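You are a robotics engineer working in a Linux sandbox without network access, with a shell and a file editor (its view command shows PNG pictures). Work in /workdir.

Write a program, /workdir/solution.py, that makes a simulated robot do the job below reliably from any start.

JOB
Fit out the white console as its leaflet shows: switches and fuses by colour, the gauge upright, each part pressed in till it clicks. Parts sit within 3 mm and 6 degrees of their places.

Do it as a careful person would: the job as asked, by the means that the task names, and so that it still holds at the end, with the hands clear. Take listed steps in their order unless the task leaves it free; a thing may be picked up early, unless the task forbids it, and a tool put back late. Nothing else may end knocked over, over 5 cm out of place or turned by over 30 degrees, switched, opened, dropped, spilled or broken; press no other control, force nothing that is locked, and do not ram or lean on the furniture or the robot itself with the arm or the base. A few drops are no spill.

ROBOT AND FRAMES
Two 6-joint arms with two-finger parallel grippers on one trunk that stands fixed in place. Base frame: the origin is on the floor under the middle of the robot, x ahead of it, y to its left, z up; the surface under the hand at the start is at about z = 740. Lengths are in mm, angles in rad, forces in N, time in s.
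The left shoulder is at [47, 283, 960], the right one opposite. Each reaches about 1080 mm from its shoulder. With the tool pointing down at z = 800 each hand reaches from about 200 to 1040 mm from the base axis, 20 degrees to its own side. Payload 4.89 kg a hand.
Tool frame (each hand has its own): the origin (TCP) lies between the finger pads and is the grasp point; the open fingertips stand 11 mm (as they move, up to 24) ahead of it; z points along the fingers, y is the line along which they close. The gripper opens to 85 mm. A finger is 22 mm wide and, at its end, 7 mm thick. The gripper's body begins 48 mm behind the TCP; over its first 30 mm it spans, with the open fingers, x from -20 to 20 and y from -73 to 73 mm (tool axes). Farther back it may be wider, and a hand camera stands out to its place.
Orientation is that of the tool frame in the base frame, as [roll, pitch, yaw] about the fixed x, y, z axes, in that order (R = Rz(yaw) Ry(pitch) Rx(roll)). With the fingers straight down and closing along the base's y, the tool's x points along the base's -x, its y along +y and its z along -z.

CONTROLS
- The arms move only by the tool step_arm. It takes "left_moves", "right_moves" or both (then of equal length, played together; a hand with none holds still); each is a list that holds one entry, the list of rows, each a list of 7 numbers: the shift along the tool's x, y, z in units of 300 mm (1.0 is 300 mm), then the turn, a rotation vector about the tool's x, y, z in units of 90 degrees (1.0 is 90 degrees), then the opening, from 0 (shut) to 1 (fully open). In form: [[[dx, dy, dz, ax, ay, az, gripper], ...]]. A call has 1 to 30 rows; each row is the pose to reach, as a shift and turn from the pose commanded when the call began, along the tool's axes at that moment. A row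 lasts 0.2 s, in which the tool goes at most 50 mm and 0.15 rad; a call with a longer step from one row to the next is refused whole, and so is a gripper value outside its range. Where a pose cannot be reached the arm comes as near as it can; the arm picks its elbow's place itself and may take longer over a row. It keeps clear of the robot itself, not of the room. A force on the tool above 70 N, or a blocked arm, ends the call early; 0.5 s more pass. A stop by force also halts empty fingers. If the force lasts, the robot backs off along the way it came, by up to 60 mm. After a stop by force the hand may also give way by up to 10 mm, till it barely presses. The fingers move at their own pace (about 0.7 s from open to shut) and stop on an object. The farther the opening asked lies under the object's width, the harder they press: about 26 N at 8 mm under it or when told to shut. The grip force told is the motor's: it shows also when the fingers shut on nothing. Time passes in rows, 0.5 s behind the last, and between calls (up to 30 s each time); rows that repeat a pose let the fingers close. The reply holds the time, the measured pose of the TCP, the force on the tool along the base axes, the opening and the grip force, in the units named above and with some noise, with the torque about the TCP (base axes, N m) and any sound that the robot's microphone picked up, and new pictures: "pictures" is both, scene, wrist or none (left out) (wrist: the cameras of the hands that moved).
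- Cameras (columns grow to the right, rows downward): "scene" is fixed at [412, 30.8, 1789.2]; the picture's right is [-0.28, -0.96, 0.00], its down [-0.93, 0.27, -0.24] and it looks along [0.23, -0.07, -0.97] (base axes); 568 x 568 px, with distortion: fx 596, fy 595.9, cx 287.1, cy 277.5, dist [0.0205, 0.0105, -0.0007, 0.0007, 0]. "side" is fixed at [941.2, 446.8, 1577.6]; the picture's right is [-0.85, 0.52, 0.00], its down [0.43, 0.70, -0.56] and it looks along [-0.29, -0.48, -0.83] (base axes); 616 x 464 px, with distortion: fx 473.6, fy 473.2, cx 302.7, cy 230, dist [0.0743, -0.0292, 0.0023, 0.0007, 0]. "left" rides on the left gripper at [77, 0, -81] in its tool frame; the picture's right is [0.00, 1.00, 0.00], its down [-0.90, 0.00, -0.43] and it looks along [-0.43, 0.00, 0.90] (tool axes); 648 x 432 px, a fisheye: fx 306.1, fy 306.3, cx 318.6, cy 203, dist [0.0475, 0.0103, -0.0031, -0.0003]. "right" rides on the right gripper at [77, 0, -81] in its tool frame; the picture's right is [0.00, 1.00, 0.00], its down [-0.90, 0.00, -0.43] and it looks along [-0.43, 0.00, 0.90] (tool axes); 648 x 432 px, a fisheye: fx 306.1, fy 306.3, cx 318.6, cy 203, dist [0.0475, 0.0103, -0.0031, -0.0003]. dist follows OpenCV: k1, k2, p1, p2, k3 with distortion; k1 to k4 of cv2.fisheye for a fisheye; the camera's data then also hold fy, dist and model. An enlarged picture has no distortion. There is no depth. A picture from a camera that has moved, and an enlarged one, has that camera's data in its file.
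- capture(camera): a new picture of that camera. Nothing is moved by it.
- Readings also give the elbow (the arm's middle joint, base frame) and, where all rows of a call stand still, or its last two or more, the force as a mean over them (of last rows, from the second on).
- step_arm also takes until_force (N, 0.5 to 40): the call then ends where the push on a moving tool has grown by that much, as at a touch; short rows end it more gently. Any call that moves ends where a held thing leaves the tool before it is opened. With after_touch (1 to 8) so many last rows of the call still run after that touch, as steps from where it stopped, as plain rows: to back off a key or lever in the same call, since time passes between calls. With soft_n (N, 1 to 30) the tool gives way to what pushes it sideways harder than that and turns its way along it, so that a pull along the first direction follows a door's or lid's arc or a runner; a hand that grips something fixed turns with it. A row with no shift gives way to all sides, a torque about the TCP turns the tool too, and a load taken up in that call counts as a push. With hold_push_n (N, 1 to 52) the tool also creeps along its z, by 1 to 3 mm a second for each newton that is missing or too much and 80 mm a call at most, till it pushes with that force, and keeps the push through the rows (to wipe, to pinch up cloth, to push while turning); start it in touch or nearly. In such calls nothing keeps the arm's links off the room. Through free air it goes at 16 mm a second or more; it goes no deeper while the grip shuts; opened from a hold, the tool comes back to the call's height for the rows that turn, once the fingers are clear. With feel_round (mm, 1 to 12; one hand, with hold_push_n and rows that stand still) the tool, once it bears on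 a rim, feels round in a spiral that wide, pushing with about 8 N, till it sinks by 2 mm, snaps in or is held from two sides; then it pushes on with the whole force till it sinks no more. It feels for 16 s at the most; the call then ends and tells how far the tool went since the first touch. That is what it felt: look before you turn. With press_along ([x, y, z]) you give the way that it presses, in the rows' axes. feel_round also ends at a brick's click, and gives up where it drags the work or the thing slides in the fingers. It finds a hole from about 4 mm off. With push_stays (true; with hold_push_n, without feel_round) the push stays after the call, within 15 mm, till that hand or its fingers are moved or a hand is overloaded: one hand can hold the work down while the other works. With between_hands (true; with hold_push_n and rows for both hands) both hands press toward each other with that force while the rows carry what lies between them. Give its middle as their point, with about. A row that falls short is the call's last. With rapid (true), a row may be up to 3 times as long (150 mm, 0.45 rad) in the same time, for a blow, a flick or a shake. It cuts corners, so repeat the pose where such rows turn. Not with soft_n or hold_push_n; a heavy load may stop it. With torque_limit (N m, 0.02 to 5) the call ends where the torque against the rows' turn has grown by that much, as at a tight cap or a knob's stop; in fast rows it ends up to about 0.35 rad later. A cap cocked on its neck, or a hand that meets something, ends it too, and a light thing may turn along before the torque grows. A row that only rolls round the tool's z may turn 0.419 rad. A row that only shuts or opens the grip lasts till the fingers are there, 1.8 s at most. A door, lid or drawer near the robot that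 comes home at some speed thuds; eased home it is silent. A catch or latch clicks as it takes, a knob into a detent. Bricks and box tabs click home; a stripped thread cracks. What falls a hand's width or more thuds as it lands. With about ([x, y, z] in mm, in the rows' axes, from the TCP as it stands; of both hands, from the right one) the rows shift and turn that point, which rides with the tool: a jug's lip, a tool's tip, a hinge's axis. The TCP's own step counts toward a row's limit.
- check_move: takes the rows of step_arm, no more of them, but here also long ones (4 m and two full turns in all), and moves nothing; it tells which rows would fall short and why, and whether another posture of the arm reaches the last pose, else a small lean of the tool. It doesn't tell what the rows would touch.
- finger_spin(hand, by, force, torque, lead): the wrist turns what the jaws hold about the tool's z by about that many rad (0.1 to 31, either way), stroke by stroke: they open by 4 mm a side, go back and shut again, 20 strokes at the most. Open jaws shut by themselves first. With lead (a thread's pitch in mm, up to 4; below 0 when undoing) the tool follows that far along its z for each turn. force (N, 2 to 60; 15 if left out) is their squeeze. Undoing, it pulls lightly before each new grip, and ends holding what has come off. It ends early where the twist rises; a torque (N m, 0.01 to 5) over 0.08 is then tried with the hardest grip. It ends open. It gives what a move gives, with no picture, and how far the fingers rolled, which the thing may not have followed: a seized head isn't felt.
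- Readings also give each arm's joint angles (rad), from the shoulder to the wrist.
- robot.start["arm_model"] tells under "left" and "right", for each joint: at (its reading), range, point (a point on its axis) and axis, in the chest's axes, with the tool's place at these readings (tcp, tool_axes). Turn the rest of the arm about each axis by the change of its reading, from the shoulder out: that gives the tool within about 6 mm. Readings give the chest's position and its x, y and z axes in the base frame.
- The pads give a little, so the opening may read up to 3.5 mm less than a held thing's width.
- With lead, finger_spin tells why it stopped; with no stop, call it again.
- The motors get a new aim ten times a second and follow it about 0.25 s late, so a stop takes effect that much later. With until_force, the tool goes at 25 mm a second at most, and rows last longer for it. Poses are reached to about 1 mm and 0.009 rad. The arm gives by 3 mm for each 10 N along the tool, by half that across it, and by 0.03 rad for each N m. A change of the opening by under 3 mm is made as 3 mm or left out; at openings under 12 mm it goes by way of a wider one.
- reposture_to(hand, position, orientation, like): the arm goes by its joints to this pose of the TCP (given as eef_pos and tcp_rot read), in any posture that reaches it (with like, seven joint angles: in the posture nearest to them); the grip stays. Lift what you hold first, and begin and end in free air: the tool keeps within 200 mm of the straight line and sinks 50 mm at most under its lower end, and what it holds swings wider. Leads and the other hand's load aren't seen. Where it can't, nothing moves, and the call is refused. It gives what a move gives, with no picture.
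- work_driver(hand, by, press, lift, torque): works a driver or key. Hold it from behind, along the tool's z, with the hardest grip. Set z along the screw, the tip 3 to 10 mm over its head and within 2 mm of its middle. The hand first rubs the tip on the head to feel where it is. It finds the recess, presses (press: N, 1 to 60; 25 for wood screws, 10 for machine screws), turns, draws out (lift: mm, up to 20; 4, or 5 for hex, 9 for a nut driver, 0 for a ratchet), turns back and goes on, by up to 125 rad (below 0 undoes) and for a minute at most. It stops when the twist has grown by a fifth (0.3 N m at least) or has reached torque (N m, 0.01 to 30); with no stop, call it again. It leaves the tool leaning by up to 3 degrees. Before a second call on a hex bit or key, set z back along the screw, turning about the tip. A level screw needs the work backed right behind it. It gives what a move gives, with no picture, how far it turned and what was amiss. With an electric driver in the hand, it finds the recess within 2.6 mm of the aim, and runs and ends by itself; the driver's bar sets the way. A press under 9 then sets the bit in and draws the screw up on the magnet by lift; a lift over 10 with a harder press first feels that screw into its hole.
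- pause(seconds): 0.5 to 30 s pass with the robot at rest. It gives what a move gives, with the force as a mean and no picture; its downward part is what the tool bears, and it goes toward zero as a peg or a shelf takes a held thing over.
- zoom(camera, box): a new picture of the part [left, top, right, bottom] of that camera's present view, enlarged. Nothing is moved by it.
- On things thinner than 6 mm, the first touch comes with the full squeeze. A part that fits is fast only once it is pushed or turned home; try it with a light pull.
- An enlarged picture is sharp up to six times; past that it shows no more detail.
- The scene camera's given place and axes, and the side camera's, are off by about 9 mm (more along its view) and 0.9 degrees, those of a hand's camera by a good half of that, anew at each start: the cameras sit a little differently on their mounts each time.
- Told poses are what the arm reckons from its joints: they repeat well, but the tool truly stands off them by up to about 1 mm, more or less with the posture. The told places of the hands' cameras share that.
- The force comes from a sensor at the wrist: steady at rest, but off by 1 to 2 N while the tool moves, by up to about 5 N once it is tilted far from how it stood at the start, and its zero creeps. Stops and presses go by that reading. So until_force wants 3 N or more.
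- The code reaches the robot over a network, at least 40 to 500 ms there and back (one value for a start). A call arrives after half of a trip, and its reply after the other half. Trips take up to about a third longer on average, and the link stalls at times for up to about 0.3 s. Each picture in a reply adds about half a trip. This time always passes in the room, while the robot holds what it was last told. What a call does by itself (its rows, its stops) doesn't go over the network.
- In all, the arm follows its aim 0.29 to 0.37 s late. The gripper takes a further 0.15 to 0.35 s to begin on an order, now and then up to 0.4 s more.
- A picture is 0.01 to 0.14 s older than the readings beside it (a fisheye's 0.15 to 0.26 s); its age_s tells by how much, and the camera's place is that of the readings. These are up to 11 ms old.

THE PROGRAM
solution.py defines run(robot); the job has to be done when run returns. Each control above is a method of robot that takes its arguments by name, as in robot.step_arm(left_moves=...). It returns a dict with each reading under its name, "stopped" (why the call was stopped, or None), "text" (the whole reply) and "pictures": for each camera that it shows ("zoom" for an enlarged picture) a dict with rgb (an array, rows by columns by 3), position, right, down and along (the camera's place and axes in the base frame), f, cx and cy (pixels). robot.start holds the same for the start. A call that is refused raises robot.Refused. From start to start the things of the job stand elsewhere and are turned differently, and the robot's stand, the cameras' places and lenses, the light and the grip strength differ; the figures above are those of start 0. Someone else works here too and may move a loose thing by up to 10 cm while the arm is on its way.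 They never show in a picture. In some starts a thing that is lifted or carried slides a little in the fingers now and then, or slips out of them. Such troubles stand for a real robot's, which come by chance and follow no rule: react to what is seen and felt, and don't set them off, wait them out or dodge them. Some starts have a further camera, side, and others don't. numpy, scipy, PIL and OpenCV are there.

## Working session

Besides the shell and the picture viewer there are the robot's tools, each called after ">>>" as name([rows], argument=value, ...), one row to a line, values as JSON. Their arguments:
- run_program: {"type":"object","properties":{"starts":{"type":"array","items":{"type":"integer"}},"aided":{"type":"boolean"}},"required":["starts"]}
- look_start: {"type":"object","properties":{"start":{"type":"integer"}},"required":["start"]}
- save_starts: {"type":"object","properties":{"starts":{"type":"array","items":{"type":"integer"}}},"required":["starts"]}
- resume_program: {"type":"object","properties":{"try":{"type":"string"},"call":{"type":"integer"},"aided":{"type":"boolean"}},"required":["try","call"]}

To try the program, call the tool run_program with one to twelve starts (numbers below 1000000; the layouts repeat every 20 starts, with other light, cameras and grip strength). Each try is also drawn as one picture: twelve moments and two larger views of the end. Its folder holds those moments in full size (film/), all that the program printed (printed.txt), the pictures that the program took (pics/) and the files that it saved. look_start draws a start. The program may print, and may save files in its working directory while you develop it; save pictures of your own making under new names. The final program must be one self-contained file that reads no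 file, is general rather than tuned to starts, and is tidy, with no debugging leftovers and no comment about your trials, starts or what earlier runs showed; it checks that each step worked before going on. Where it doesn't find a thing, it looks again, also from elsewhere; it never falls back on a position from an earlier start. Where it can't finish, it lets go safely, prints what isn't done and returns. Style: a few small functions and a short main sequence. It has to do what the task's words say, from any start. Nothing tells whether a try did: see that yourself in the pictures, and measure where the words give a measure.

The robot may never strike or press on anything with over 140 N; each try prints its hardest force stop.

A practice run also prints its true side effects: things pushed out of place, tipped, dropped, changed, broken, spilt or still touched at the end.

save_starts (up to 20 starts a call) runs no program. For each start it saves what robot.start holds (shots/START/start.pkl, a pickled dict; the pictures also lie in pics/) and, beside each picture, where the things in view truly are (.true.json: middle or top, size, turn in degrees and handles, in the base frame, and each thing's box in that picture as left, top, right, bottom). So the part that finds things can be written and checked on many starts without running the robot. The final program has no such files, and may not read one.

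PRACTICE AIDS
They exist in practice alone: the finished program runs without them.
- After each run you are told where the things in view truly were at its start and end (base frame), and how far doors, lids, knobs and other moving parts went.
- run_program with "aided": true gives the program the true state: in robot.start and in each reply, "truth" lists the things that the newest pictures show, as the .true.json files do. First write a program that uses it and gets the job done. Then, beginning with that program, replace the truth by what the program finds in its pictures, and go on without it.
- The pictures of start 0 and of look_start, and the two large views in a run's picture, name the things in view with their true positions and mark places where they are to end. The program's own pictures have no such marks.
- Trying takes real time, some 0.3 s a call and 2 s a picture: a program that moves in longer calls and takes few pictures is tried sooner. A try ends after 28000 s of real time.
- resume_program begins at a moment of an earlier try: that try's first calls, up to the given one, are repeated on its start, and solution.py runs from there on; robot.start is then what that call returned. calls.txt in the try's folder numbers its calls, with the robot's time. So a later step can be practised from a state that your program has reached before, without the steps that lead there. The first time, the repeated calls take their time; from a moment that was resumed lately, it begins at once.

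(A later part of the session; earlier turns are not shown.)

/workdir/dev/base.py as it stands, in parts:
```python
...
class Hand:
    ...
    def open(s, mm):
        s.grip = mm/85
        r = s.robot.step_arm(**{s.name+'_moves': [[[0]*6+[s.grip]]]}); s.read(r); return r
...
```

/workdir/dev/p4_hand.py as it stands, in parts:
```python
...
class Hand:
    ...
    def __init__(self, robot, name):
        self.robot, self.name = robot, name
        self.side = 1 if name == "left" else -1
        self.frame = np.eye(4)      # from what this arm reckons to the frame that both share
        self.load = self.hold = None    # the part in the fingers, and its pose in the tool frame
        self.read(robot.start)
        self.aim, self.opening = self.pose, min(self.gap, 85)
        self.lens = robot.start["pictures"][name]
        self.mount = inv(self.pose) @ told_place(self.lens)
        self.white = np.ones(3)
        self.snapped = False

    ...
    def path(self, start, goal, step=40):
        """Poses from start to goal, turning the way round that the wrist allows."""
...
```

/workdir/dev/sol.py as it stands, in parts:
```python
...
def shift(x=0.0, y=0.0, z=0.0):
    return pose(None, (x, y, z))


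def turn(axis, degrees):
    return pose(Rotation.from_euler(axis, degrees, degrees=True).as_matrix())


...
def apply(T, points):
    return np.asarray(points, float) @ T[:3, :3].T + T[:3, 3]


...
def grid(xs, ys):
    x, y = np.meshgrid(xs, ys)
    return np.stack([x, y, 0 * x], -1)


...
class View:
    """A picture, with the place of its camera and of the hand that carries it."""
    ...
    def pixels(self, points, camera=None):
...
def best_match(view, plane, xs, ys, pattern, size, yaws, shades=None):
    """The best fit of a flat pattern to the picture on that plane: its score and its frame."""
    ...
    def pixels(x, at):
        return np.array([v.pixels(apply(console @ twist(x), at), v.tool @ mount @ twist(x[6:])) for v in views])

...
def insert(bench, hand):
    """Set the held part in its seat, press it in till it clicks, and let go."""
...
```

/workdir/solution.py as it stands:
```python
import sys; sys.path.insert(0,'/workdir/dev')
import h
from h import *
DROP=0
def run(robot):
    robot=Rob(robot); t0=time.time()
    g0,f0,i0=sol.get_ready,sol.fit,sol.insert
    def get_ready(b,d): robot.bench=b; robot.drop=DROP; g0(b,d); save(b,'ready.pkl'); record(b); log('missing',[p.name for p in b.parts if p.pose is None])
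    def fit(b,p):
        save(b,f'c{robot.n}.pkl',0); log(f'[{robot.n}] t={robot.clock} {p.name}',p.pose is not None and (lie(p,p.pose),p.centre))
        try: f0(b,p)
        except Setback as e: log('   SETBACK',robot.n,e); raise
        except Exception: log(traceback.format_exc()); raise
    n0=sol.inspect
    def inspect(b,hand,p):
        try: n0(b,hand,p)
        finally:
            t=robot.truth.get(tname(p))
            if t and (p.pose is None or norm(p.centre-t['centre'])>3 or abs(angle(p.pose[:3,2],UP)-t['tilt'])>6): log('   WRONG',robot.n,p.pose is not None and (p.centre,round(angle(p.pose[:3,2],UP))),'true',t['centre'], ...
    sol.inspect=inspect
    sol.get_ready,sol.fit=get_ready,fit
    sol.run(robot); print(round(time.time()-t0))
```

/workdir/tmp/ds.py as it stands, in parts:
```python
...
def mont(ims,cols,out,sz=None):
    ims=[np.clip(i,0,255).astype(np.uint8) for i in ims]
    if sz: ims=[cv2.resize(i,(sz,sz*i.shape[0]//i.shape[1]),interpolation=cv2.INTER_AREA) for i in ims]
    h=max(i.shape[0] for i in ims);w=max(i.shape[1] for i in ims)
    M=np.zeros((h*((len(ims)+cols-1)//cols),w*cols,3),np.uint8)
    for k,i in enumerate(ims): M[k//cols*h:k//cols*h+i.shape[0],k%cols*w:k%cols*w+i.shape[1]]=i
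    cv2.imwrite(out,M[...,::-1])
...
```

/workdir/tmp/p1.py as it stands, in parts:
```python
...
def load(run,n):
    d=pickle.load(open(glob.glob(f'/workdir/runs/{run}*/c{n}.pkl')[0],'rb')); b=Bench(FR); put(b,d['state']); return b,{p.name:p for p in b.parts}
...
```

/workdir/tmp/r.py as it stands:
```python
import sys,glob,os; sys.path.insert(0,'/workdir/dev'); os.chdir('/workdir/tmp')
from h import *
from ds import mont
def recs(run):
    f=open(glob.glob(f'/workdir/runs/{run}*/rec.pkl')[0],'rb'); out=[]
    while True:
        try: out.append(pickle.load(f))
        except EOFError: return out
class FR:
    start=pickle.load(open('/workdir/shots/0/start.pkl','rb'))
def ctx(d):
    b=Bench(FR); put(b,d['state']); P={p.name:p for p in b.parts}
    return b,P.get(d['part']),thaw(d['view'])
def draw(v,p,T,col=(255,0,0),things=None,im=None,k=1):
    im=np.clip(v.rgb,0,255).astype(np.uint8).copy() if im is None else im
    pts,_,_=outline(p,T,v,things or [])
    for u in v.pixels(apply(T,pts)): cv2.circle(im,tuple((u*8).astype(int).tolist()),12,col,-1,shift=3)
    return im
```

>>> run_program(starts=[84,85], aided=true)

```text
start 84: the program ran to its end; ended at 1039 s after 497 calls; force stops 0; side effects: none; picture: runs/024_start84/film.png
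truly, at the start (base frame, mm): green rocker switch middle [656.0, 225.0, 757.0], turned -60.0 degrees; white rocker switch middle [523.0, 204.0, 757.0], turned -129.0 degrees; red rocker switch middle [674.0, 329.0, 752.0], turned 137.0 degrees; blue rocker switch middle [545.0, 263.0, 752.0], turned -85.0 degrees; yellow rocker switch middle [440.0, 241.0, 752.0], turned 26.0 degrees; red fuse middle [799.0, 359.0, 742.0], turned -92.0 degrees; purple fuse middle [812.0, 227.0, 742.0], turned -113.0 degrees; blue fuse middle [842.0, 278.0, 742.0], turned 173.0 degrees; yellow fuse middle [618.0, 379.0, 742.0], turned -75.0 degrees; green fuse middle [724.0, 277.0, 742.0], turned 84.0 degrees; volt gauge middle [746.0, -227.0, 755.0], turned 121.0 degrees; black power outlet middle [682.0, -195.0, 756.0], turned 166.0 degrees; blue dust cap middle [551.0, -135.0, 750.0], turned 35.0 degrees; orange horn button middle [455.0, -3.0, 757.0], turned -8.0 degrees; grey battery switch middle [715.0, -345.0, 763.0], turned -168.0 degrees; red battery key middle [416.0, -183.0, 748.0], turned 167.0 degrees
truly, at the end (base frame, mm): green rocker switch middle [635.0, 134.0, 777.0], turned -90.0 degrees; white rocker switch middle [634.0, 97.0, 777.0], turned 90.0 degrees; red rocker switch middle [634.0, 60.0, 777.0], turned -90.0 degrees; blue rocker switch middle [634.0, 23.0, 777.0], turned -90.0 degrees; yellow rocker switch middle [634.0, -14.0, 777.0], turned -90.0 degrees; red fuse middle [690.0, 134.0, 779.0], turned 90.0 degrees; purple fuse middle [689.0, 97.0, 779.0], turned 90.0 degrees; blue fuse middle [689.0, 60.0, 779.0], turned 90.0 degrees; yellow fuse middle [689.0, 23.0, 779.0], turned 90.0 degrees; green fuse middle [689.0, -14.0, 779.0], turned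 90.0 degrees; volt gauge middle [738.0, 125.0, 776.0], turned -90.0 degrees; black power outlet middle [737.0, 60.0, 776.0], turned -180.0 degrees; blue dust cap middle [737.0, 60.0, 794.0], turned 49.0 degrees; orange horn button middle [737.0, -5.0, 778.0], turned -26.0 degrees; grey battery switch middle [672.0, -67.0, 782.0], turned -142.0 degrees; red battery key middle [672.0, -67.0, 810.0], turned 90.0 degrees
All parts are fitted.
723

start 85: the program ran to its end; ended at 1319 s after 563 calls; force stops 0; side effects: none; picture: runs/024_start85/film.png
truly, at the start (base frame, mm): green rocker switch middle [724.0, 227.0, 757.0], turned -92.0 degrees; white rocker switch middle [543.0, 146.0, 752.0], turned -77.0 degrees; red rocker switch middle [694.0, 301.0, 752.0], turned 60.0 degrees; blue rocker switch middle [593.0, 326.0, 752.0], turned -103.0 degrees; yellow rocker switch middle [596.0, 419.0, 752.0], turned 59.0 degrees; red fuse middle [892.0, 215.0, 742.0], turned 98.0 degrees; purple fuse middle [851.0, 201.0, 742.0], turned 54.0 degrees; blue fuse middle [750.0, 308.0, 742.0], turned -89.0 degrees; yellow fuse middle [869.0, 299.0, 742.0], turned 146.0 degrees; green fuse middle [838.0, 245.0, 746.0], turned 138.0 degrees; volt gauge middle [807.0, -165.0, 755.0], turned -4.0 degrees; black power outlet middle [528.0, 43.0, 756.0], turned 109.0 degrees; blue dust cap middle [737.0, -183.0, 750.0], turned 146.0 degrees; orange horn button middle [465.0, -219.0, 757.0], turned 178.0 degrees; grey battery switch middle [727.0, -378.0, 763.0], turned 18.0 degrees; red battery key middle [471.0, -136.0, 748.0], turned 141.0 degrees
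truly, at the end (base frame, mm): green rocker switch middle [683.0, 134.0, 777.0], turned -90.0 degrees; white rocker switch middle [683.0, 97.0, 777.0], turned -90.0 degrees; red rocker switch middle [683.0, 60.0, 777.0], turned -90.0 degrees; blue rocker switch middle [683.0, 23.0, 777.0], turned -90.0 degrees; yellow rocker switch middle [683.0, -14.0, 777.0], turned -90.0 degrees; red fuse middle [738.0, 134.0, 779.0], turned 90.0 degrees; purple fuse middle [738.0, 97.0, 779.0], turned 90.0 degrees; blue fuse middle [738.0, 60.0, 779.0], turned 90.0 degrees; yellow fuse middle [738.0, 23.0, 779.0], turned 90.0 degrees; green fuse middle [738.0, -14.0, 779.0], turned 90.0 degrees; volt gauge middle [786.0, 125.0, 776.0], turned -89.0 degrees; black power outlet middle [786.0, 60.0, 776.0], turned 124.0 degrees; blue dust cap middle [786.0, 60.0, 794.0], turned 164.0 degrees; orange horn button middle [786.0, -5.0, 778.0], turned 176.0 degrees; grey battery switch middle [722.0, -67.0, 782.0], turned 50.0 degrees; red battery key middle [722.0, -67.0, 810.0], turned 90.0 degrees
green rocker: the fingers stopped at 0.0 mm instead of 39.0 mm
green rocker: it is not where it was seen
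white gauge: it has slipped out of the fingers
All parts are fitted.
884
```

```bash
cd /workdir && cp dev/final_023.py solution.py && python - <<'E'
for run in ('023_start84','023_start85'):
    L=[l.split() for l in open(f'runs/{run}/calls.txt')]
    t=0; line=''
    print(run)
    prev=None
    for n,tt,_,k in [l[:4] for l in L]:
        d=float(tt)-t; t=float(tt)
        if k=='zoom': line+=' Z'
        else:
            if prev=='zoom' and line.count('.')>3: print(line); line=''
            if not line: line=f'{n:>3}:'
            line+=f' {d:.1f}'
        prev=k
    print(line)
E
```

```text
023_start84
  1: 3.0 1.9 1.3 3.0 3.2 Z
  7: 4.0 Z 3.7 Z 5.2 3.5 Z
 14: 5.6 2.8 1.4 2.2 3.5 3.9 Z
 21: 4.0 Z 3.7 Z 5.1 3.5 Z
 28: 4.1 2.5 1.5 2.3 4.0 3.4 Z Z
 36: 2.8 Z Z 2.6 3.4 Z Z Z 3.9 Z Z
 47: 22.0 1.3 Z 1.8 Z 3.8 Z
 54: 4.4 1.5 1.3 5.2 3.5 1.5 1.3 1.5 3.9 3.4 Z
 65: 1.8 Z 3.0 Z 4.1 1.6 1.5 3.3 1.3 Z
 75: 2.7 1.5 Z 1.5 Z 3.8 1.5 1.3 1.5 4.8 1.3 5.1 1.1 Z
 89: 1.5 2.3 3.7 0.9 1.2 1.5 1.8 Z
 97: 1.9 Z 5.7 Z 4.2 1.6 1.5 4.6 1.3 3.5 1.5 1.1 1.5 3.9 1.3 3.4 Z
114: 1.9 Z 3.6 Z 4.2 1.7 1.9 3.4 Z
123: 2.6 1.7 Z 1.5 Z 3.7 1.3 1.3 1.5 4.8 5.0 1.1 Z
136: 1.5 1.9 17.5 2.1 0.9 1.3 1.6 2.3 Z
145: 1.8 Z 8.2 1.3 Z 4.4 1.4 1.7 5.2 3.5 Z
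156: 3.7 1.2 1.6 Z 1.5 Z
162: 3.7 1.3 1.3 1.5 4.7 5.1 1.1 Z
170: 1.5 2.4 3.7 0.9 1.3 1.4 4.2 2.8 Z
179: 1.9 Z 5.3 Z 4.4 1.5 1.5 5.0 1.3 3.5 1.5 1.3 1.5 3.9 1.3 3.4 1.3 Z
197: 1.9 Z 4.3 Z 4.3 1.6 1.5 3.3 Z
206: 2.7 1.5 Z 1.6 Z 3.9 1.3 1.3 1.4 4.8 5.1 1.1 Z
219: 1.6 2.4 3.7 0.8 1.3 1.5 2.2 Z
227: 1.9 Z 5.3 Z 4.4 1.7 2.3 5.2 1.1 1.3 Z
238: 3.7 1.5 Z 1.6 Z 3.8 1.5 1.3 1.5 4.7 5.1 1.1 1.3 Z
252: 1.5 2.4 3.6 0.9 1.3 1.5 3.8 1.2 3.3 Z
262: 1.9 Z 3.0 Z 4.5 1.9 2.9 Z
270: 1.5 1.9 3.9 0.9 1.3 1.5 2.0 Z
278: 1.9 Z 7.3 Z 4.6 2.1 5.1 1.5 Z
287: 1.6 3.2 3.1 0.9 1.3 1.5 2.3 Z
295: 2.0 Z 4.8 Z 4.5 2.1 4.6 Z
303: 4.9 1.5 Z 1.5 Z 3.7 1.9 1.3 1.5 4.7 5.1 3.3 Z
316: 1.6 3.4 3.1 0.9 1.3 1.4 4.0 2.8 Z
325: 1.9 Z 7.7 Z 4.5 2.1 5.1 3.7 Z
334: 5.0 1.5 Z 1.5 Z 3.6 1.9 1.3 1.5 4.7 5.3 3.3 Z
347: 1.6 1.9 3.9 0.9 1.3 1.5 3.8 1.3 2.8 Z
357: 1.9 Z 7.4 Z 4.5 2.1 4.9 Z
365: 5.0 1.5 Z 1.5 Z 3.7 1.9 1.3 1.5 4.7 5.1 3.3 Z
378: 1.5 3.3 3.1 0.9 1.3 1.4 2.3 Z
386: 1.9 Z 8.4 Z 4.7 1.8 5.2 1.6 Z
395: 2.1 3.3 Z 3.7 0.9 1.1 1.5 3.1 Z
404: 1.8 Z 7.1 Z 4.6 2.1 3.5 Z
412: 1.6 3.5 3.0 0.9 1.1 1.5 2.8 Z
420: 1.9 Z 5.5 Z 4.6 1.6 3.8 Z
428: 1.6 3.4 3.1 0.9 1.3 1.5 3.2 Z
436: 1.9 Z 4.9 Z 4.5 1.5 3.3 Z
444: 1.7 3.3 3.1 0.9 1.1 1.4 2.4 1.3 Z
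453: 1.8 Z 4.4 Z 4.5 1.8 4.2 Z
461: 3.2 1.5 Z 1.6 Z 3.8 1.5 1.1 1.5 4.9 5.2 0.9 Z
474: 1.5 3.4 3.1 0.8 1.3 1.5 4.4 3.5 Z
483: 1.9 Z 6.0 Z 4.5 1.2 3.8 Z
491: 1.6 3.4 3.1 0.9 1.3 1.5 1.3 1.3 1.5 4.1
023_start85
  1: 3.3 2.3 1.4 3.0 3.4 Z
  7: 4.2 Z 4.0 Z 5.4 3.7 Z
 14: 5.3 2.8 1.7 2.4 3.9 4.3 Z
 21: 4.2 Z 4.0 Z 5.4 3.7 Z
 28: 4.6 2.8 1.7 2.3 4.3 4.2 Z Z
 36: 3.0 Z Z 3.1 3.7 Z Z Z 4.3 Z Z
 47: 21.1 Z 2.5 Z 4.5 Z 4.9 1.9 5.3 1.7 Z
 58: 3.4 1.7 Z 1.8 Z 3.9 1.5 1.7 1.7 4.9 5.3 1.3 Z
 71: 1.8 2.5 3.9 1.0 1.5 1.7 1.5 4.7 1.5 4.4 Z
 82: 2.5 Z 5.5 3.3 1.8 2.9 1.5 1.4 2.5 Z
 92: 2.4 Z 4.3 Z 4.7 1.9 5.0 Z
100: 3.3 1.5 1.6 Z 1.8 Z
106: 4.0 1.5 1.5 1.7 4.9 5.3 1.3 Z
114: 1.8 2.3 3.9 1.1 2.0 1.6 4.6 3.6 Z
123: 2.1 Z 4.5 Z 4.3 1.7 1.4 4.9 3.7 1.6 1.5 1.7 3.9 1.5 4.0 Z
139: 2.1 Z 4.5 Z 4.7 1.9 1.8 3.6 Z
148: 3.6 1.7 Z 1.8 Z 4.1 1.5 1.5 1.6 4.9 5.4 1.3 Z
161: 1.9 2.5 3.9 1.1 1.5 1.7 2.6 Z
169: 2.1 Z 8.3 Z 4.4 1.9 1.9 5.4 2.9 Z
179: 3.5 1.6 Z 1.9 Z 4.1 1.5 1.4 1.7 4.9 5.4 1.3 Z
192: 1.9 2.6 3.9 1.1 1.5 1.7 4.3 4.2 Z
201: 2.1 Z 6.5 3.7 1.8 4.3 1.5 2.4 Z
210: 2.5 Z 5.8 Z 4.7 1.9 4.7 4.0 1.6 1.5 1.7 2.0 Z
223: 2.1 Z 4.2 Z 4.4 1.9 1.6 5.2 Z
232: 3.4 1.5 1.7 Z 1.8 Z
238: 3.9 1.5 1.7 1.7 4.9 5.3 1.3 Z
246: 1.8 2.5 3.9 1.1 1.4 1.7 4.2 3.8 1.5 1.4 Z
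257: 2.1 Z 4.7 Z 4.8 2.1 2.5 Z
265: 1.8 3.5 3.3 1.1 1.5 1.7 2.4 Z
273: 2.1 Z 8.3 2.3 Z 4.7 2.4 5.4 4.1 Z
283: 5.2 1.6 Z 1.9 Z 3.9 2.3 1.5 1.7 4.9 5.4 3.5 Z
296: 1.8 3.5 3.3 1.1 1.5 1.6 4.6 1.5 3.4 Z
306: 2.2 Z 5.3 Z 4.9 2.2 4.3 Z
314: 5.3 1.4 1.7 Z 1.8 Z
320: 4.0 2.2 1.4 1.7 5.0 5.2 3.5 Z
328: 1.8 2.0 4.1 1.1 1.5 1.7 4.4 3.0 Z
337: 2.1 Z 6.9 Z 4.8 2.4 5.4 3.5 Z
346: 5.2 1.7 Z 1.8 Z 4.1 2.4 1.5 1.6 4.9 5.4 3.5 Z
359: 1.7 3.5 3.3 1.1 1.4 1.7 4.2 2.8 Z
368: 2.1 Z 6.1 Z 4.8 2.4 4.3 Z
376: 5.2 1.7 Z 1.8 Z 3.9 2.2 1.5 1.6 5.0 5.3 3.7 Z
389: 1.7 3.5 3.3 1.1 1.5 1.7 2.3 Z
397: 2.3 Z 10.5 Z 4.9 2.2 4.2 3.7 1.5 1.5 1.7 3.6 4.3 Z
411: 2.2 Z 8.6 Z 5.1 1.5 5.3 Z
419: 2.2 3.4 Z 3.6 1.1 1.5 1.7 3.4 Z
428: 2.2 Z 7.5 Z 4.8 1.4 3.7 Z
436: 1.8 3.6 3.3 7.6 2.6 1.1 1.5 1.7 3.3 4.3 1.7 4.4 1.5 3.0 Z
451: 2.1 Z 4.9 Z 4.8 2.1 4.3 1.5 Z
460: 1.9 3.4 3.3 1.1 1.5 1.7 3.6 1.5 Z
469: 2.1 Z 6.1 Z 4.7 1.7 3.9 Z
477: 1.9 3.4 3.3 1.1 1.4 1.7 2.4 Z
485: 2.1 Z 4.1 Z 4.7 1.7 5.1 Z
493: 3.3 1.7 Z 1.8 Z 3.8 1.7 1.4 1.7 5.2 5.3 1.1 Z
506: 1.8 3.5 3.3 1.1 1.7 1.7 4.6 4.1 1.5 Z
516: 2.2 Z 4.9 Z 4.7 1.5 3.7 Z
524: 1.8 3.5 3.3 1.1 1.5 1.6 1.5 1.5 1.7 4.5
```

```bash
cd /workdir && sed -n 135,143p runs/023_start84/calls.txt; sed -n 114,120p runs/023_start85/calls.txt; cat > solution.py <<'E'
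def run(robot):
    print("\n".join(l for l in robot.start["text"].split("\n") if "joint" not in l and "elbow" not in l and "chest" not in l)[:900])
E
```

```text
135 289.3 s zoom
136 290.8 s step_arm
137 292.7 s step_arm
138 310.2 s step_arm
139 312.3 s step_arm
140 313.2 s step_arm
141 314.5 s step_arm
142 316.1 s step_arm
143 318.4 s step_arm
114 273.4 s step_arm
115 275.7 s step_arm
116 279.6 s step_arm
117 280.7 s step_arm
118 282.7 s step_arm
119 284.3 s step_arm
120 288.9 s step_arm
```

>>> resume_program(try="023_start85", call=118, aided=true)

```text
start 85: the program ran to its end; ended at 283 s after 0 calls; force stops 0; side effects: none; picture: runs/025_start85/film.png
truly, at the start (base frame, mm): green rocker switch middle [724.0, 227.0, 757.0], turned -92.0 degrees; white rocker switch middle [543.0, 146.0, 752.0], turned -77.0 degrees; red rocker switch middle [694.0, 301.0, 752.0], turned 60.0 degrees; blue rocker switch middle [593.0, 326.0, 752.0], turned -103.0 degrees; yellow rocker switch middle [596.0, 419.0, 752.0], turned 59.0 degrees; red fuse middle [892.0, 215.0, 742.0], turned 98.0 degrees; purple fuse middle [851.0, 201.0, 742.0], turned 54.0 degrees; blue fuse middle [750.0, 308.0, 742.0], turned -89.0 degrees; yellow fuse middle [869.0, 299.0, 742.0], turned 146.0 degrees; green fuse middle [838.0, 245.0, 746.0], turned 138.0 degrees; volt gauge middle [807.0, -165.0, 755.0], turned -4.0 degrees; black power outlet middle [528.0, 43.0, 756.0], turned 109.0 degrees; blue dust cap middle [737.0, -183.0, 750.0], turned 146.0 degrees; orange horn button middle [465.0, -219.0, 757.0], turned 178.0 degrees; grey battery switch middle [727.0, -378.0, 763.0], turned 18.0 degrees; red battery key middle [471.0, -136.0, 748.0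], turned 141.0 degrees
truly, at the end (base frame, mm): green rocker switch middle [724.0, 227.0, 757.0], turned -92.0 degrees; white rocker switch middle [543.0, 146.0, 752.0], turned -77.0 degrees; red rocker switch middle [694.0, 301.0, 752.0], turned 60.0 degrees; blue rocker switch middle [593.0, 326.0, 752.0], turned -103.0 degrees; yellow rocker switch middle [596.0, 419.0, 752.0], turned 59.0 degrees; red fuse middle [739.0, 134.0, 778.0], turned 90.0 degrees; purple fuse middle [739.0, 97.0, 778.0], turned 90.0 degrees; blue fuse middle [750.0, 308.0, 742.0], turned -89.0 degrees; yellow fuse middle [869.0, 299.0, 742.0], turned 146.0 degrees; green fuse middle [838.0, 245.0, 746.0], turned 138.0 degrees; volt gauge middle [807.0, -165.0, 755.0], turned -4.0 degrees; black power outlet middle [528.0, 43.0, 756.0], turned 109.0 degrees; blue dust cap middle [737.0, -183.0, 750.0], turned 146.0 degrees; orange horn button middle [465.0, -219.0, 757.0], turned 178.0 degrees; grey battery switch middle [727.0, -378.0, 763.0], turned 18.0 degrees; red battery key middle [471.0, -136.0, 748.0], turned 141.0 degrees
clock: 282.7
left_eef_pos: [430.4, 430.2, 1000.0]
left_tcp_rot: [-3.14, -0.002, -3.14]
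left_force: [-0.6, 0.2, -0.3]
left_mean force: [-0.51, 0.16, -0.03]
left_wrist_torque: [-0.04, -0.07, 0.0]
left_finger_gap: 30.8
left_grasp_force: 0.0
right_eef_pos: [739.0, 97.3, 804.7]
right_tcp_rot: [-3.138, 0.0, -1.573]
right_force: [-0.8, -0.4, -0.6]
right_mean force: [-0.78, -0.38, -0.44]
right_wrist_torque: [0.09, -0.09, 0.0]
right_finger_gap: 14.0
right_grasp_force: 0.1
```

>>> resume_program(try="023_start84", call=138, aided=true)

```text
start 84: the program ran to its end; ended at 310 s after 0 calls; force stops 0; side effects: helm fuse1 is still touched; picture: runs/026_start84/film.png
truly, at the start (base frame, mm): green rocker switch middle [656.0, 225.0, 757.0], turned -60.0 degrees; white rocker switch middle [523.0, 204.0, 757.0], turned -129.0 degrees; red rocker switch middle [674.0, 329.0, 752.0], turned 137.0 degrees; blue rocker switch middle [545.0, 263.0, 752.0], turned -85.0 degrees; yellow rocker switch middle [440.0, 241.0, 752.0], turned 26.0 degrees; red fuse middle [799.0, 359.0, 742.0], turned -92.0 degrees; purple fuse middle [812.0, 227.0, 742.0], turned -113.0 degrees; blue fuse middle [842.0, 278.0, 742.0], turned 173.0 degrees; yellow fuse middle [618.0, 379.0, 742.0], turned -75.0 degrees; green fuse middle [724.0, 277.0, 742.0], turned 84.0 degrees; volt gauge middle [746.0, -227.0, 755.0], turned 121.0 degrees; black power outlet middle [682.0, -195.0, 756.0], turned 166.0 degrees; blue dust cap middle [551.0, -135.0, 750.0], turned 35.0 degrees; orange horn button middle [455.0, -3.0, 757.0], turned -8.0 degrees; grey battery switch middle [715.0, -345.0, 763.0], turned -168.0 degrees; red battery key middle [416.0, -183.0, 748.0], turned 167.0 degrees
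truly, at the end (base frame, mm): green rocker switch middle [656.0, 225.0, 757.0], turned -60.0 degrees; white rocker switch middle [523.0, 204.0, 757.0], turned -129.0 degrees; red rocker switch middle [674.0, 329.0, 752.0], turned 137.0 degrees; blue rocker switch middle [545.0, 263.0, 752.0], turned -85.0 degrees; yellow rocker switch middle [440.0, 241.0, 752.0], turned 26.0 degrees; red fuse middle [690.0, 135.0, 778.0], turned 90.0 degrees; purple fuse middle [691.0, 100.0, 782.0], turned 90.0 degrees; blue fuse middle [842.0, 278.0, 742.0], turned 173.0 degrees; yellow fuse middle [618.0, 379.0, 742.0], turned -75.0 degrees; green fuse middle [724.0, 277.0, 742.0], turned 84.0 degrees; volt gauge middle [746.0, -227.0, 755.0], turned 121.0 degrees; black power outlet middle [682.0, -195.0, 756.0], turned 166.0 degrees; blue dust cap middle [551.0, -135.0, 750.0], turned 35.0 degrees; orange horn button middle [455.0, -3.0, 757.0], turned -8.0 degrees; grey battery switch middle [715.0, -345.0, 763.0], turned -168.0 degrees; red battery key middle [416.0, -183.0, 748.0], turned 167.0 degrees
clock: 310.2
left_eef_pos: [691.3, 99.4, 808.4]
left_tcp_rot: [-3.136, 0.01, 1.573]
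left_force: [-3.1, 0.2, 6.8]
left_mean force: [-1.16, 0.0, 8.05]
left_wrist_torque: [-0.03, 0.05, 0.01]
left_finger_gap: 5.2
left_grasp_force: 36.4
right_eef_pos: [429.2, -429.5, 999.6]
right_tcp_rot: [-3.14, 0.0, -3.14]
right_force: [-1.3, 0.0, 0.2]
right_mean force: [-1.34, -0.13, 0.68]
right_wrist_torque: [0.0, -0.18, 0.03]
right_finger_gap: 30.3
right_grasp_force: 0.0
the left tool went since the first touch: [2.2, 1.9, -6.2]
```

>>> resume_program(try="023_start84", call=139, aided=true)

```text
start 84: the program ran to its end; ended at 312 s after 0 calls; force stops 1, the hardest at 70 N; side effects: helm fuse1 is still touched; picture: runs/027_start84/film.png
truly, at the start (base frame, mm): green rocker switch middle [656.0, 225.0, 757.0], turned -60.0 degrees; white rocker switch middle [523.0, 204.0, 757.0], turned -129.0 degrees; red rocker switch middle [674.0, 329.0, 752.0], turned 137.0 degrees; blue rocker switch middle [545.0, 263.0, 752.0], turned -85.0 degrees; yellow rocker switch middle [440.0, 241.0, 752.0], turned 26.0 degrees; red fuse middle [799.0, 359.0, 742.0], turned -92.0 degrees; purple fuse middle [812.0, 227.0, 742.0], turned -113.0 degrees; blue fuse middle [842.0, 278.0, 742.0], turned 173.0 degrees; yellow fuse middle [618.0, 379.0, 742.0], turned -75.0 degrees; green fuse middle [724.0, 277.0, 742.0], turned 84.0 degrees; volt gauge middle [746.0, -227.0, 755.0], turned 121.0 degrees; black power outlet middle [682.0, -195.0, 756.0], turned 166.0 degrees; blue dust cap middle [551.0, -135.0, 750.0], turned 35.0 degrees; orange horn button middle [455.0, -3.0, 757.0], turned -8.0 degrees; grey battery switch middle [715.0, -345.0, 763.0], turned -168.0 degrees; red battery key middle [416.0, -183.0, 748.0], turned 167.0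 degrees
truly, at the end (base frame, mm): green rocker switch middle [656.0, 225.0, 757.0], turned -60.0 degrees; white rocker switch middle [523.0, 204.0, 757.0], turned -129.0 degrees; red rocker switch middle [674.0, 329.0, 752.0], turned 137.0 degrees; blue rocker switch middle [545.0, 263.0, 752.0], turned -85.0 degrees; yellow rocker switch middle [440.0, 241.0, 752.0], turned 26.0 degrees; red fuse middle [690.0, 135.0, 778.0], turned 90.0 degrees; purple fuse middle [690.0, 99.0, 779.0], turned 90.0 degrees; blue fuse middle [842.0, 278.0, 742.0], turned 173.0 degrees; yellow fuse middle [618.0, 379.0, 742.0], turned -75.0 degrees; green fuse middle [724.0, 277.0, 742.0], turned 84.0 degrees; volt gauge middle [746.0, -227.0, 755.0], turned 121.0 degrees; black power outlet middle [682.0, -195.0, 756.0], turned 166.0 degrees; blue dust cap middle [551.0, -135.0, 750.0], turned 35.0 degrees; orange horn button middle [455.0, -3.0, 757.0], turned -8.0 degrees; grey battery switch middle [715.0, -345.0, 763.0], turned -168.0 degrees; red battery key middle [416.0, -183.0, 748.0], turned 167.0 degrees
clock: 312.3
left_eef_pos: [690.7, 98.4, 804.5]
left_tcp_rot: [-3.138, 0.009, 1.573]
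left_force: [-0.7, 0.5, 3.0]
left_wrist_torque: [-0.08, 0.04, -0.01]
left_finger_gap: 5.2
left_grasp_force: 36.4
right_eef_pos: [428.8, -429.6, 999.5]
right_tcp_rot: [-3.14, 0.0, -3.14]
right_force: [-1.6, -0.2, -0.2]
right_wrist_torque: [0.02, -0.2, 0.04]
right_finger_gap: 30.3
right_grasp_force: 0.2
heard: snap
stops so far: 1, the hardest at 70 N
stopped in row 8 (left hand): the force on the tool passed its limit at 70 N (the readings are from after the stop); the commanded pose is now the measured one
```

>>> resume_program(try="023_start85", call=440, aided=true)

```text
start 85: the program ran to its end; ended at 1063 s after 0 calls; force stops 1, the hardest at 77 N; side effects: none; picture: runs/028_start85/film.png
truly, at the start (base frame, mm): green rocker switch middle [724.0, 227.0, 757.0], turned -92.0 degrees; white rocker switch middle [543.0, 146.0, 752.0], turned -77.0 degrees; red rocker switch middle [694.0, 301.0, 752.0], turned 60.0 degrees; blue rocker switch middle [593.0, 326.0, 752.0], turned -103.0 degrees; yellow rocker switch middle [596.0, 419.0, 752.0], turned 59.0 degrees; red fuse middle [892.0, 215.0, 742.0], turned 98.0 degrees; purple fuse middle [851.0, 201.0, 742.0], turned 54.0 degrees; blue fuse middle [750.0, 308.0, 742.0], turned -89.0 degrees; yellow fuse middle [869.0, 299.0, 742.0], turned 146.0 degrees; green fuse middle [838.0, 245.0, 746.0], turned 138.0 degrees; volt gauge middle [807.0, -165.0, 755.0], turned -4.0 degrees; black power outlet middle [528.0, 43.0, 756.0], turned 109.0 degrees; blue dust cap middle [737.0, -183.0, 750.0], turned 146.0 degrees; orange horn button middle [465.0, -219.0, 757.0], turned 178.0 degrees; grey battery switch middle [727.0, -378.0, 763.0], turned 18.0 degrees; red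 battery key middle [471.0, -136.0, 748.0], turned 141.0 degrees
truly, at the end (base frame, mm): green rocker switch middle [685.0, 135.0, 778.0], turned -90.0 degrees; white rocker switch middle [538.0, 156.0, 752.0], turned -81.0 degrees; red rocker switch middle [706.0, 295.0, 752.0], turned 61.0 degrees; blue rocker switch middle [593.0, 326.0, 752.0], turned -103.0 degrees; yellow rocker switch middle [596.0, 419.0, 752.0], turned 59.0 degrees; red fuse middle [740.0, 135.0, 779.0], turned 90.0 degrees; purple fuse middle [740.0, 98.0, 779.0], turned 90.0 degrees; blue fuse middle [739.0, 61.0, 779.0], turned 90.0 degrees; yellow fuse middle [739.0, 23.0, 779.0], turned 90.0 degrees; green fuse middle [547.0, -62.0, 749.0], turned 58.0 degrees; volt gauge middle [480.0, -35.0, 755.0], turned 21.0 degrees; black power outlet middle [528.0, 43.0, 756.0], turned 109.0 degrees; blue dust cap middle [737.0, -183.0, 750.0], turned 146.0 degrees; orange horn button middle [465.0, -219.0, 757.0], turned 178.0 degrees; grey battery switch middle [727.0, -378.0, 763.0], turned 18.0 degrees; red battery key middle [471.0, -136.0, 748.0], turned 141.0 degrees
clock: 1062.5
left_eef_pos: [959.2, 192.1, 801.5]
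left_tcp_rot: [2.395, -0.101, 2.522]
left_force: [-0.2, -1.1, 1.0]
left_mean force: [0.07, -1.14, 0.91]
left_wrist_torque: [0.08, 0.05, -0.04]
left_finger_gap: 0.0
left_grasp_force: 18.8
right_eef_pos: [429.9, -429.1, 998.2]
right_tcp_rot: [3.14, -0.005, 3.137]
right_force: [-0.4, 0.5, -0.9]
right_mean force: [-0.84, 0.64, -0.82]
right_wrist_torque: [-0.05, -0.03, -0.02]
right_finger_gap: 46.0
right_grasp_force: 0.0
stops so far: 1, the hardest at 77 N
```

```bash
cd /workdir && cp dev/final_023.py solution.py && ls tmp/*leaf* runs/00[0-5]*/pics 2>/dev/null | head -40; ls runs | head -8
```

```text
runs/002_start0/pics:
000_left.json
000_left.png
000_right.json
000_right.png
000_scene.json
000_scene.png
000_side.json
000_side.png
001_zoom.json
001_zoom.png
002_zoom.json
002_zoom.png
003_zoom.json
003_zoom.png
004_zoom.json
004_zoom.png
005_zoom.json
005_zoom.png
006_zoom.json
006_zoom.png
007_zoom.json
007_zoom.png
008_zoom.json
008_zoom.png

runs/003_start0/pics:
000_left.json
000_left.png
000_right.json
000_right.png
000_scene.json
000_scene.png
000_side.json
000_side.png
002_right.json
002_right.png
003_zoom.json
003_zoom.png
006_right.json
002_start0
003_start0
004_start0
005_start0
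006_start21
006_start23
007_start25
007_start26
```

```bash
cd /workdir && python - <<'E'
import sys; sys.path.insert(0,'tmp')
from r import *
fs=sorted(glob.glob('/workdir/runs/003_start0/pics/*zoom.png'))[:6]
print(fs)
mont([cv2.imread(f)[...,::-1] for f in fs],3,'lf.png',560)
E
```

```text
['/workdir/runs/003_start0/pics/003_zoom.png', '/workdir/runs/003_start0/pics/007_zoom.png', '/workdir/runs/003_start0/pics/010_zoom.png', '/workdir/runs/003_start0/pics/015_zoom.png', '/workdir/runs/003_start0/pics/018_zoom.png', '/workdir/runs/003_start0/pics/024_zoom.png']
```

View /workdir/tmp/lf.png

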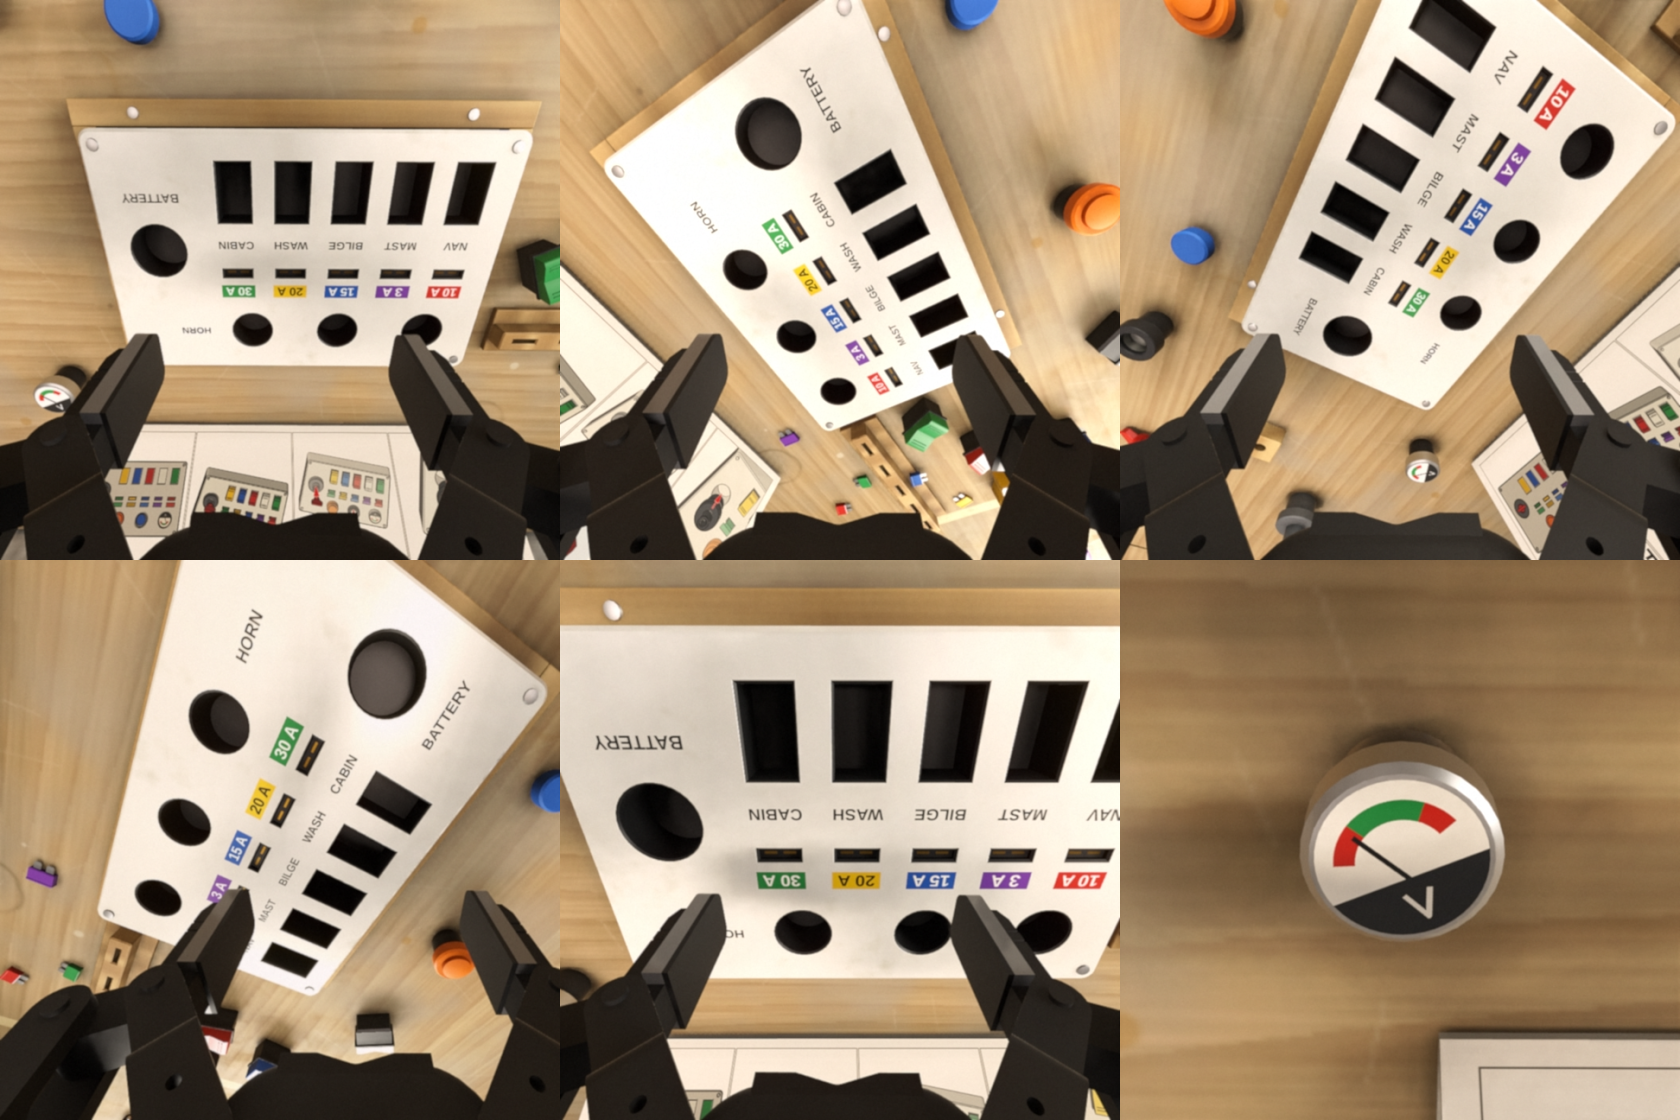

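```bash
cd /workdir && python - <<'E'
import sys; sys.path.insert(0,'tmp')
from r import *
fs=sorted(glob.glob('/workdir/runs/002_start0/pics/*zoom.png'))[:4]
mont([cv2.imread(f)[...,::-1] for f in fs],2,'lf.png',640)
E
```

```text
(no output)
```

View /workdir/tmp/lf.png

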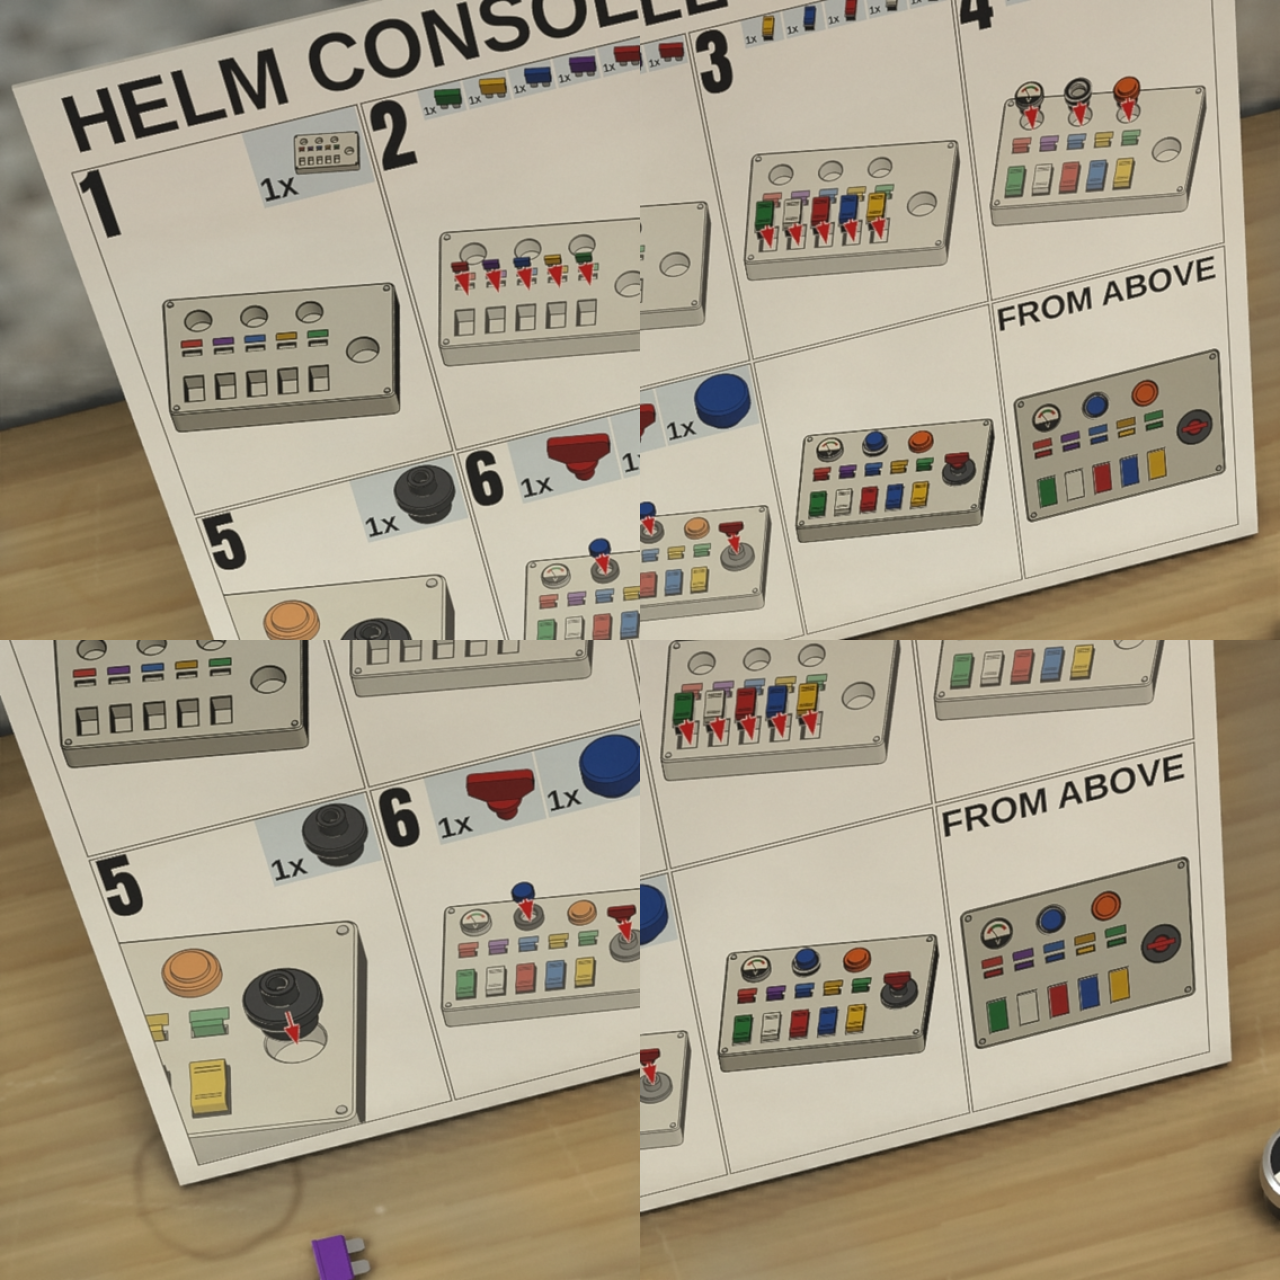

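```bash
cd /workdir && python - <<'E'
import sys; sys.path.insert(0,'tmp')
from r import *
ims=[]
done={}
for f in sorted(glob.glob('/workdir/runs/0[12]*/ready.pkl')):
    s=int(f.split('/')[-2].split('start')[1]); done.setdefault(s%20,f)
print(sorted(done))
for s in range(20):
    best_im=None
    st=pickle.load(open(f'/workdir/shots/{s}/start.pkl','rb'))
    v=View(st['pictures']['scene'])
    sc,con=best_match(v,shift(z=780),np.arange(300,1100,2.5),np.arange(-600,600,2.5),console_pattern,130,[-90])
    if sc<.6:
        st=pickle.load(open(f'/workdir/shots/{s+20}/start.pkl','rb')); v=View(st['pictures']['scene'])
        sc,con=best_match(v,shift(z=780),np.arange(300,1100,2.5),np.arange(-600,600,2.5),console_pattern,130,[-90])
    plane=con@shift(0,170,-40)@turn('x',60)
    u=v.pixels(apply(plane,grid(np.arange(-20,290,1.0),np.arange(250,-50,-1.0))))
    im=cv2.remap(v.rgb,u[...,0].astype(np.float32),u[...,1].astype(np.float32),cv2.INTER_CUBIC)
    im=np.clip(im,0,255).astype(np.uint8); cv2.putText(im,str(s),(5,25),0,0.8,(255,0,0),2); ims.append(im)
mont(ims,5,'lf.png')
E
```

```text
[0, 1, 2, 3, 4, 5, 6, 7, 8, 9, 10, 11, 12, 13, 14, 15, 16, 17, 18, 19]
```

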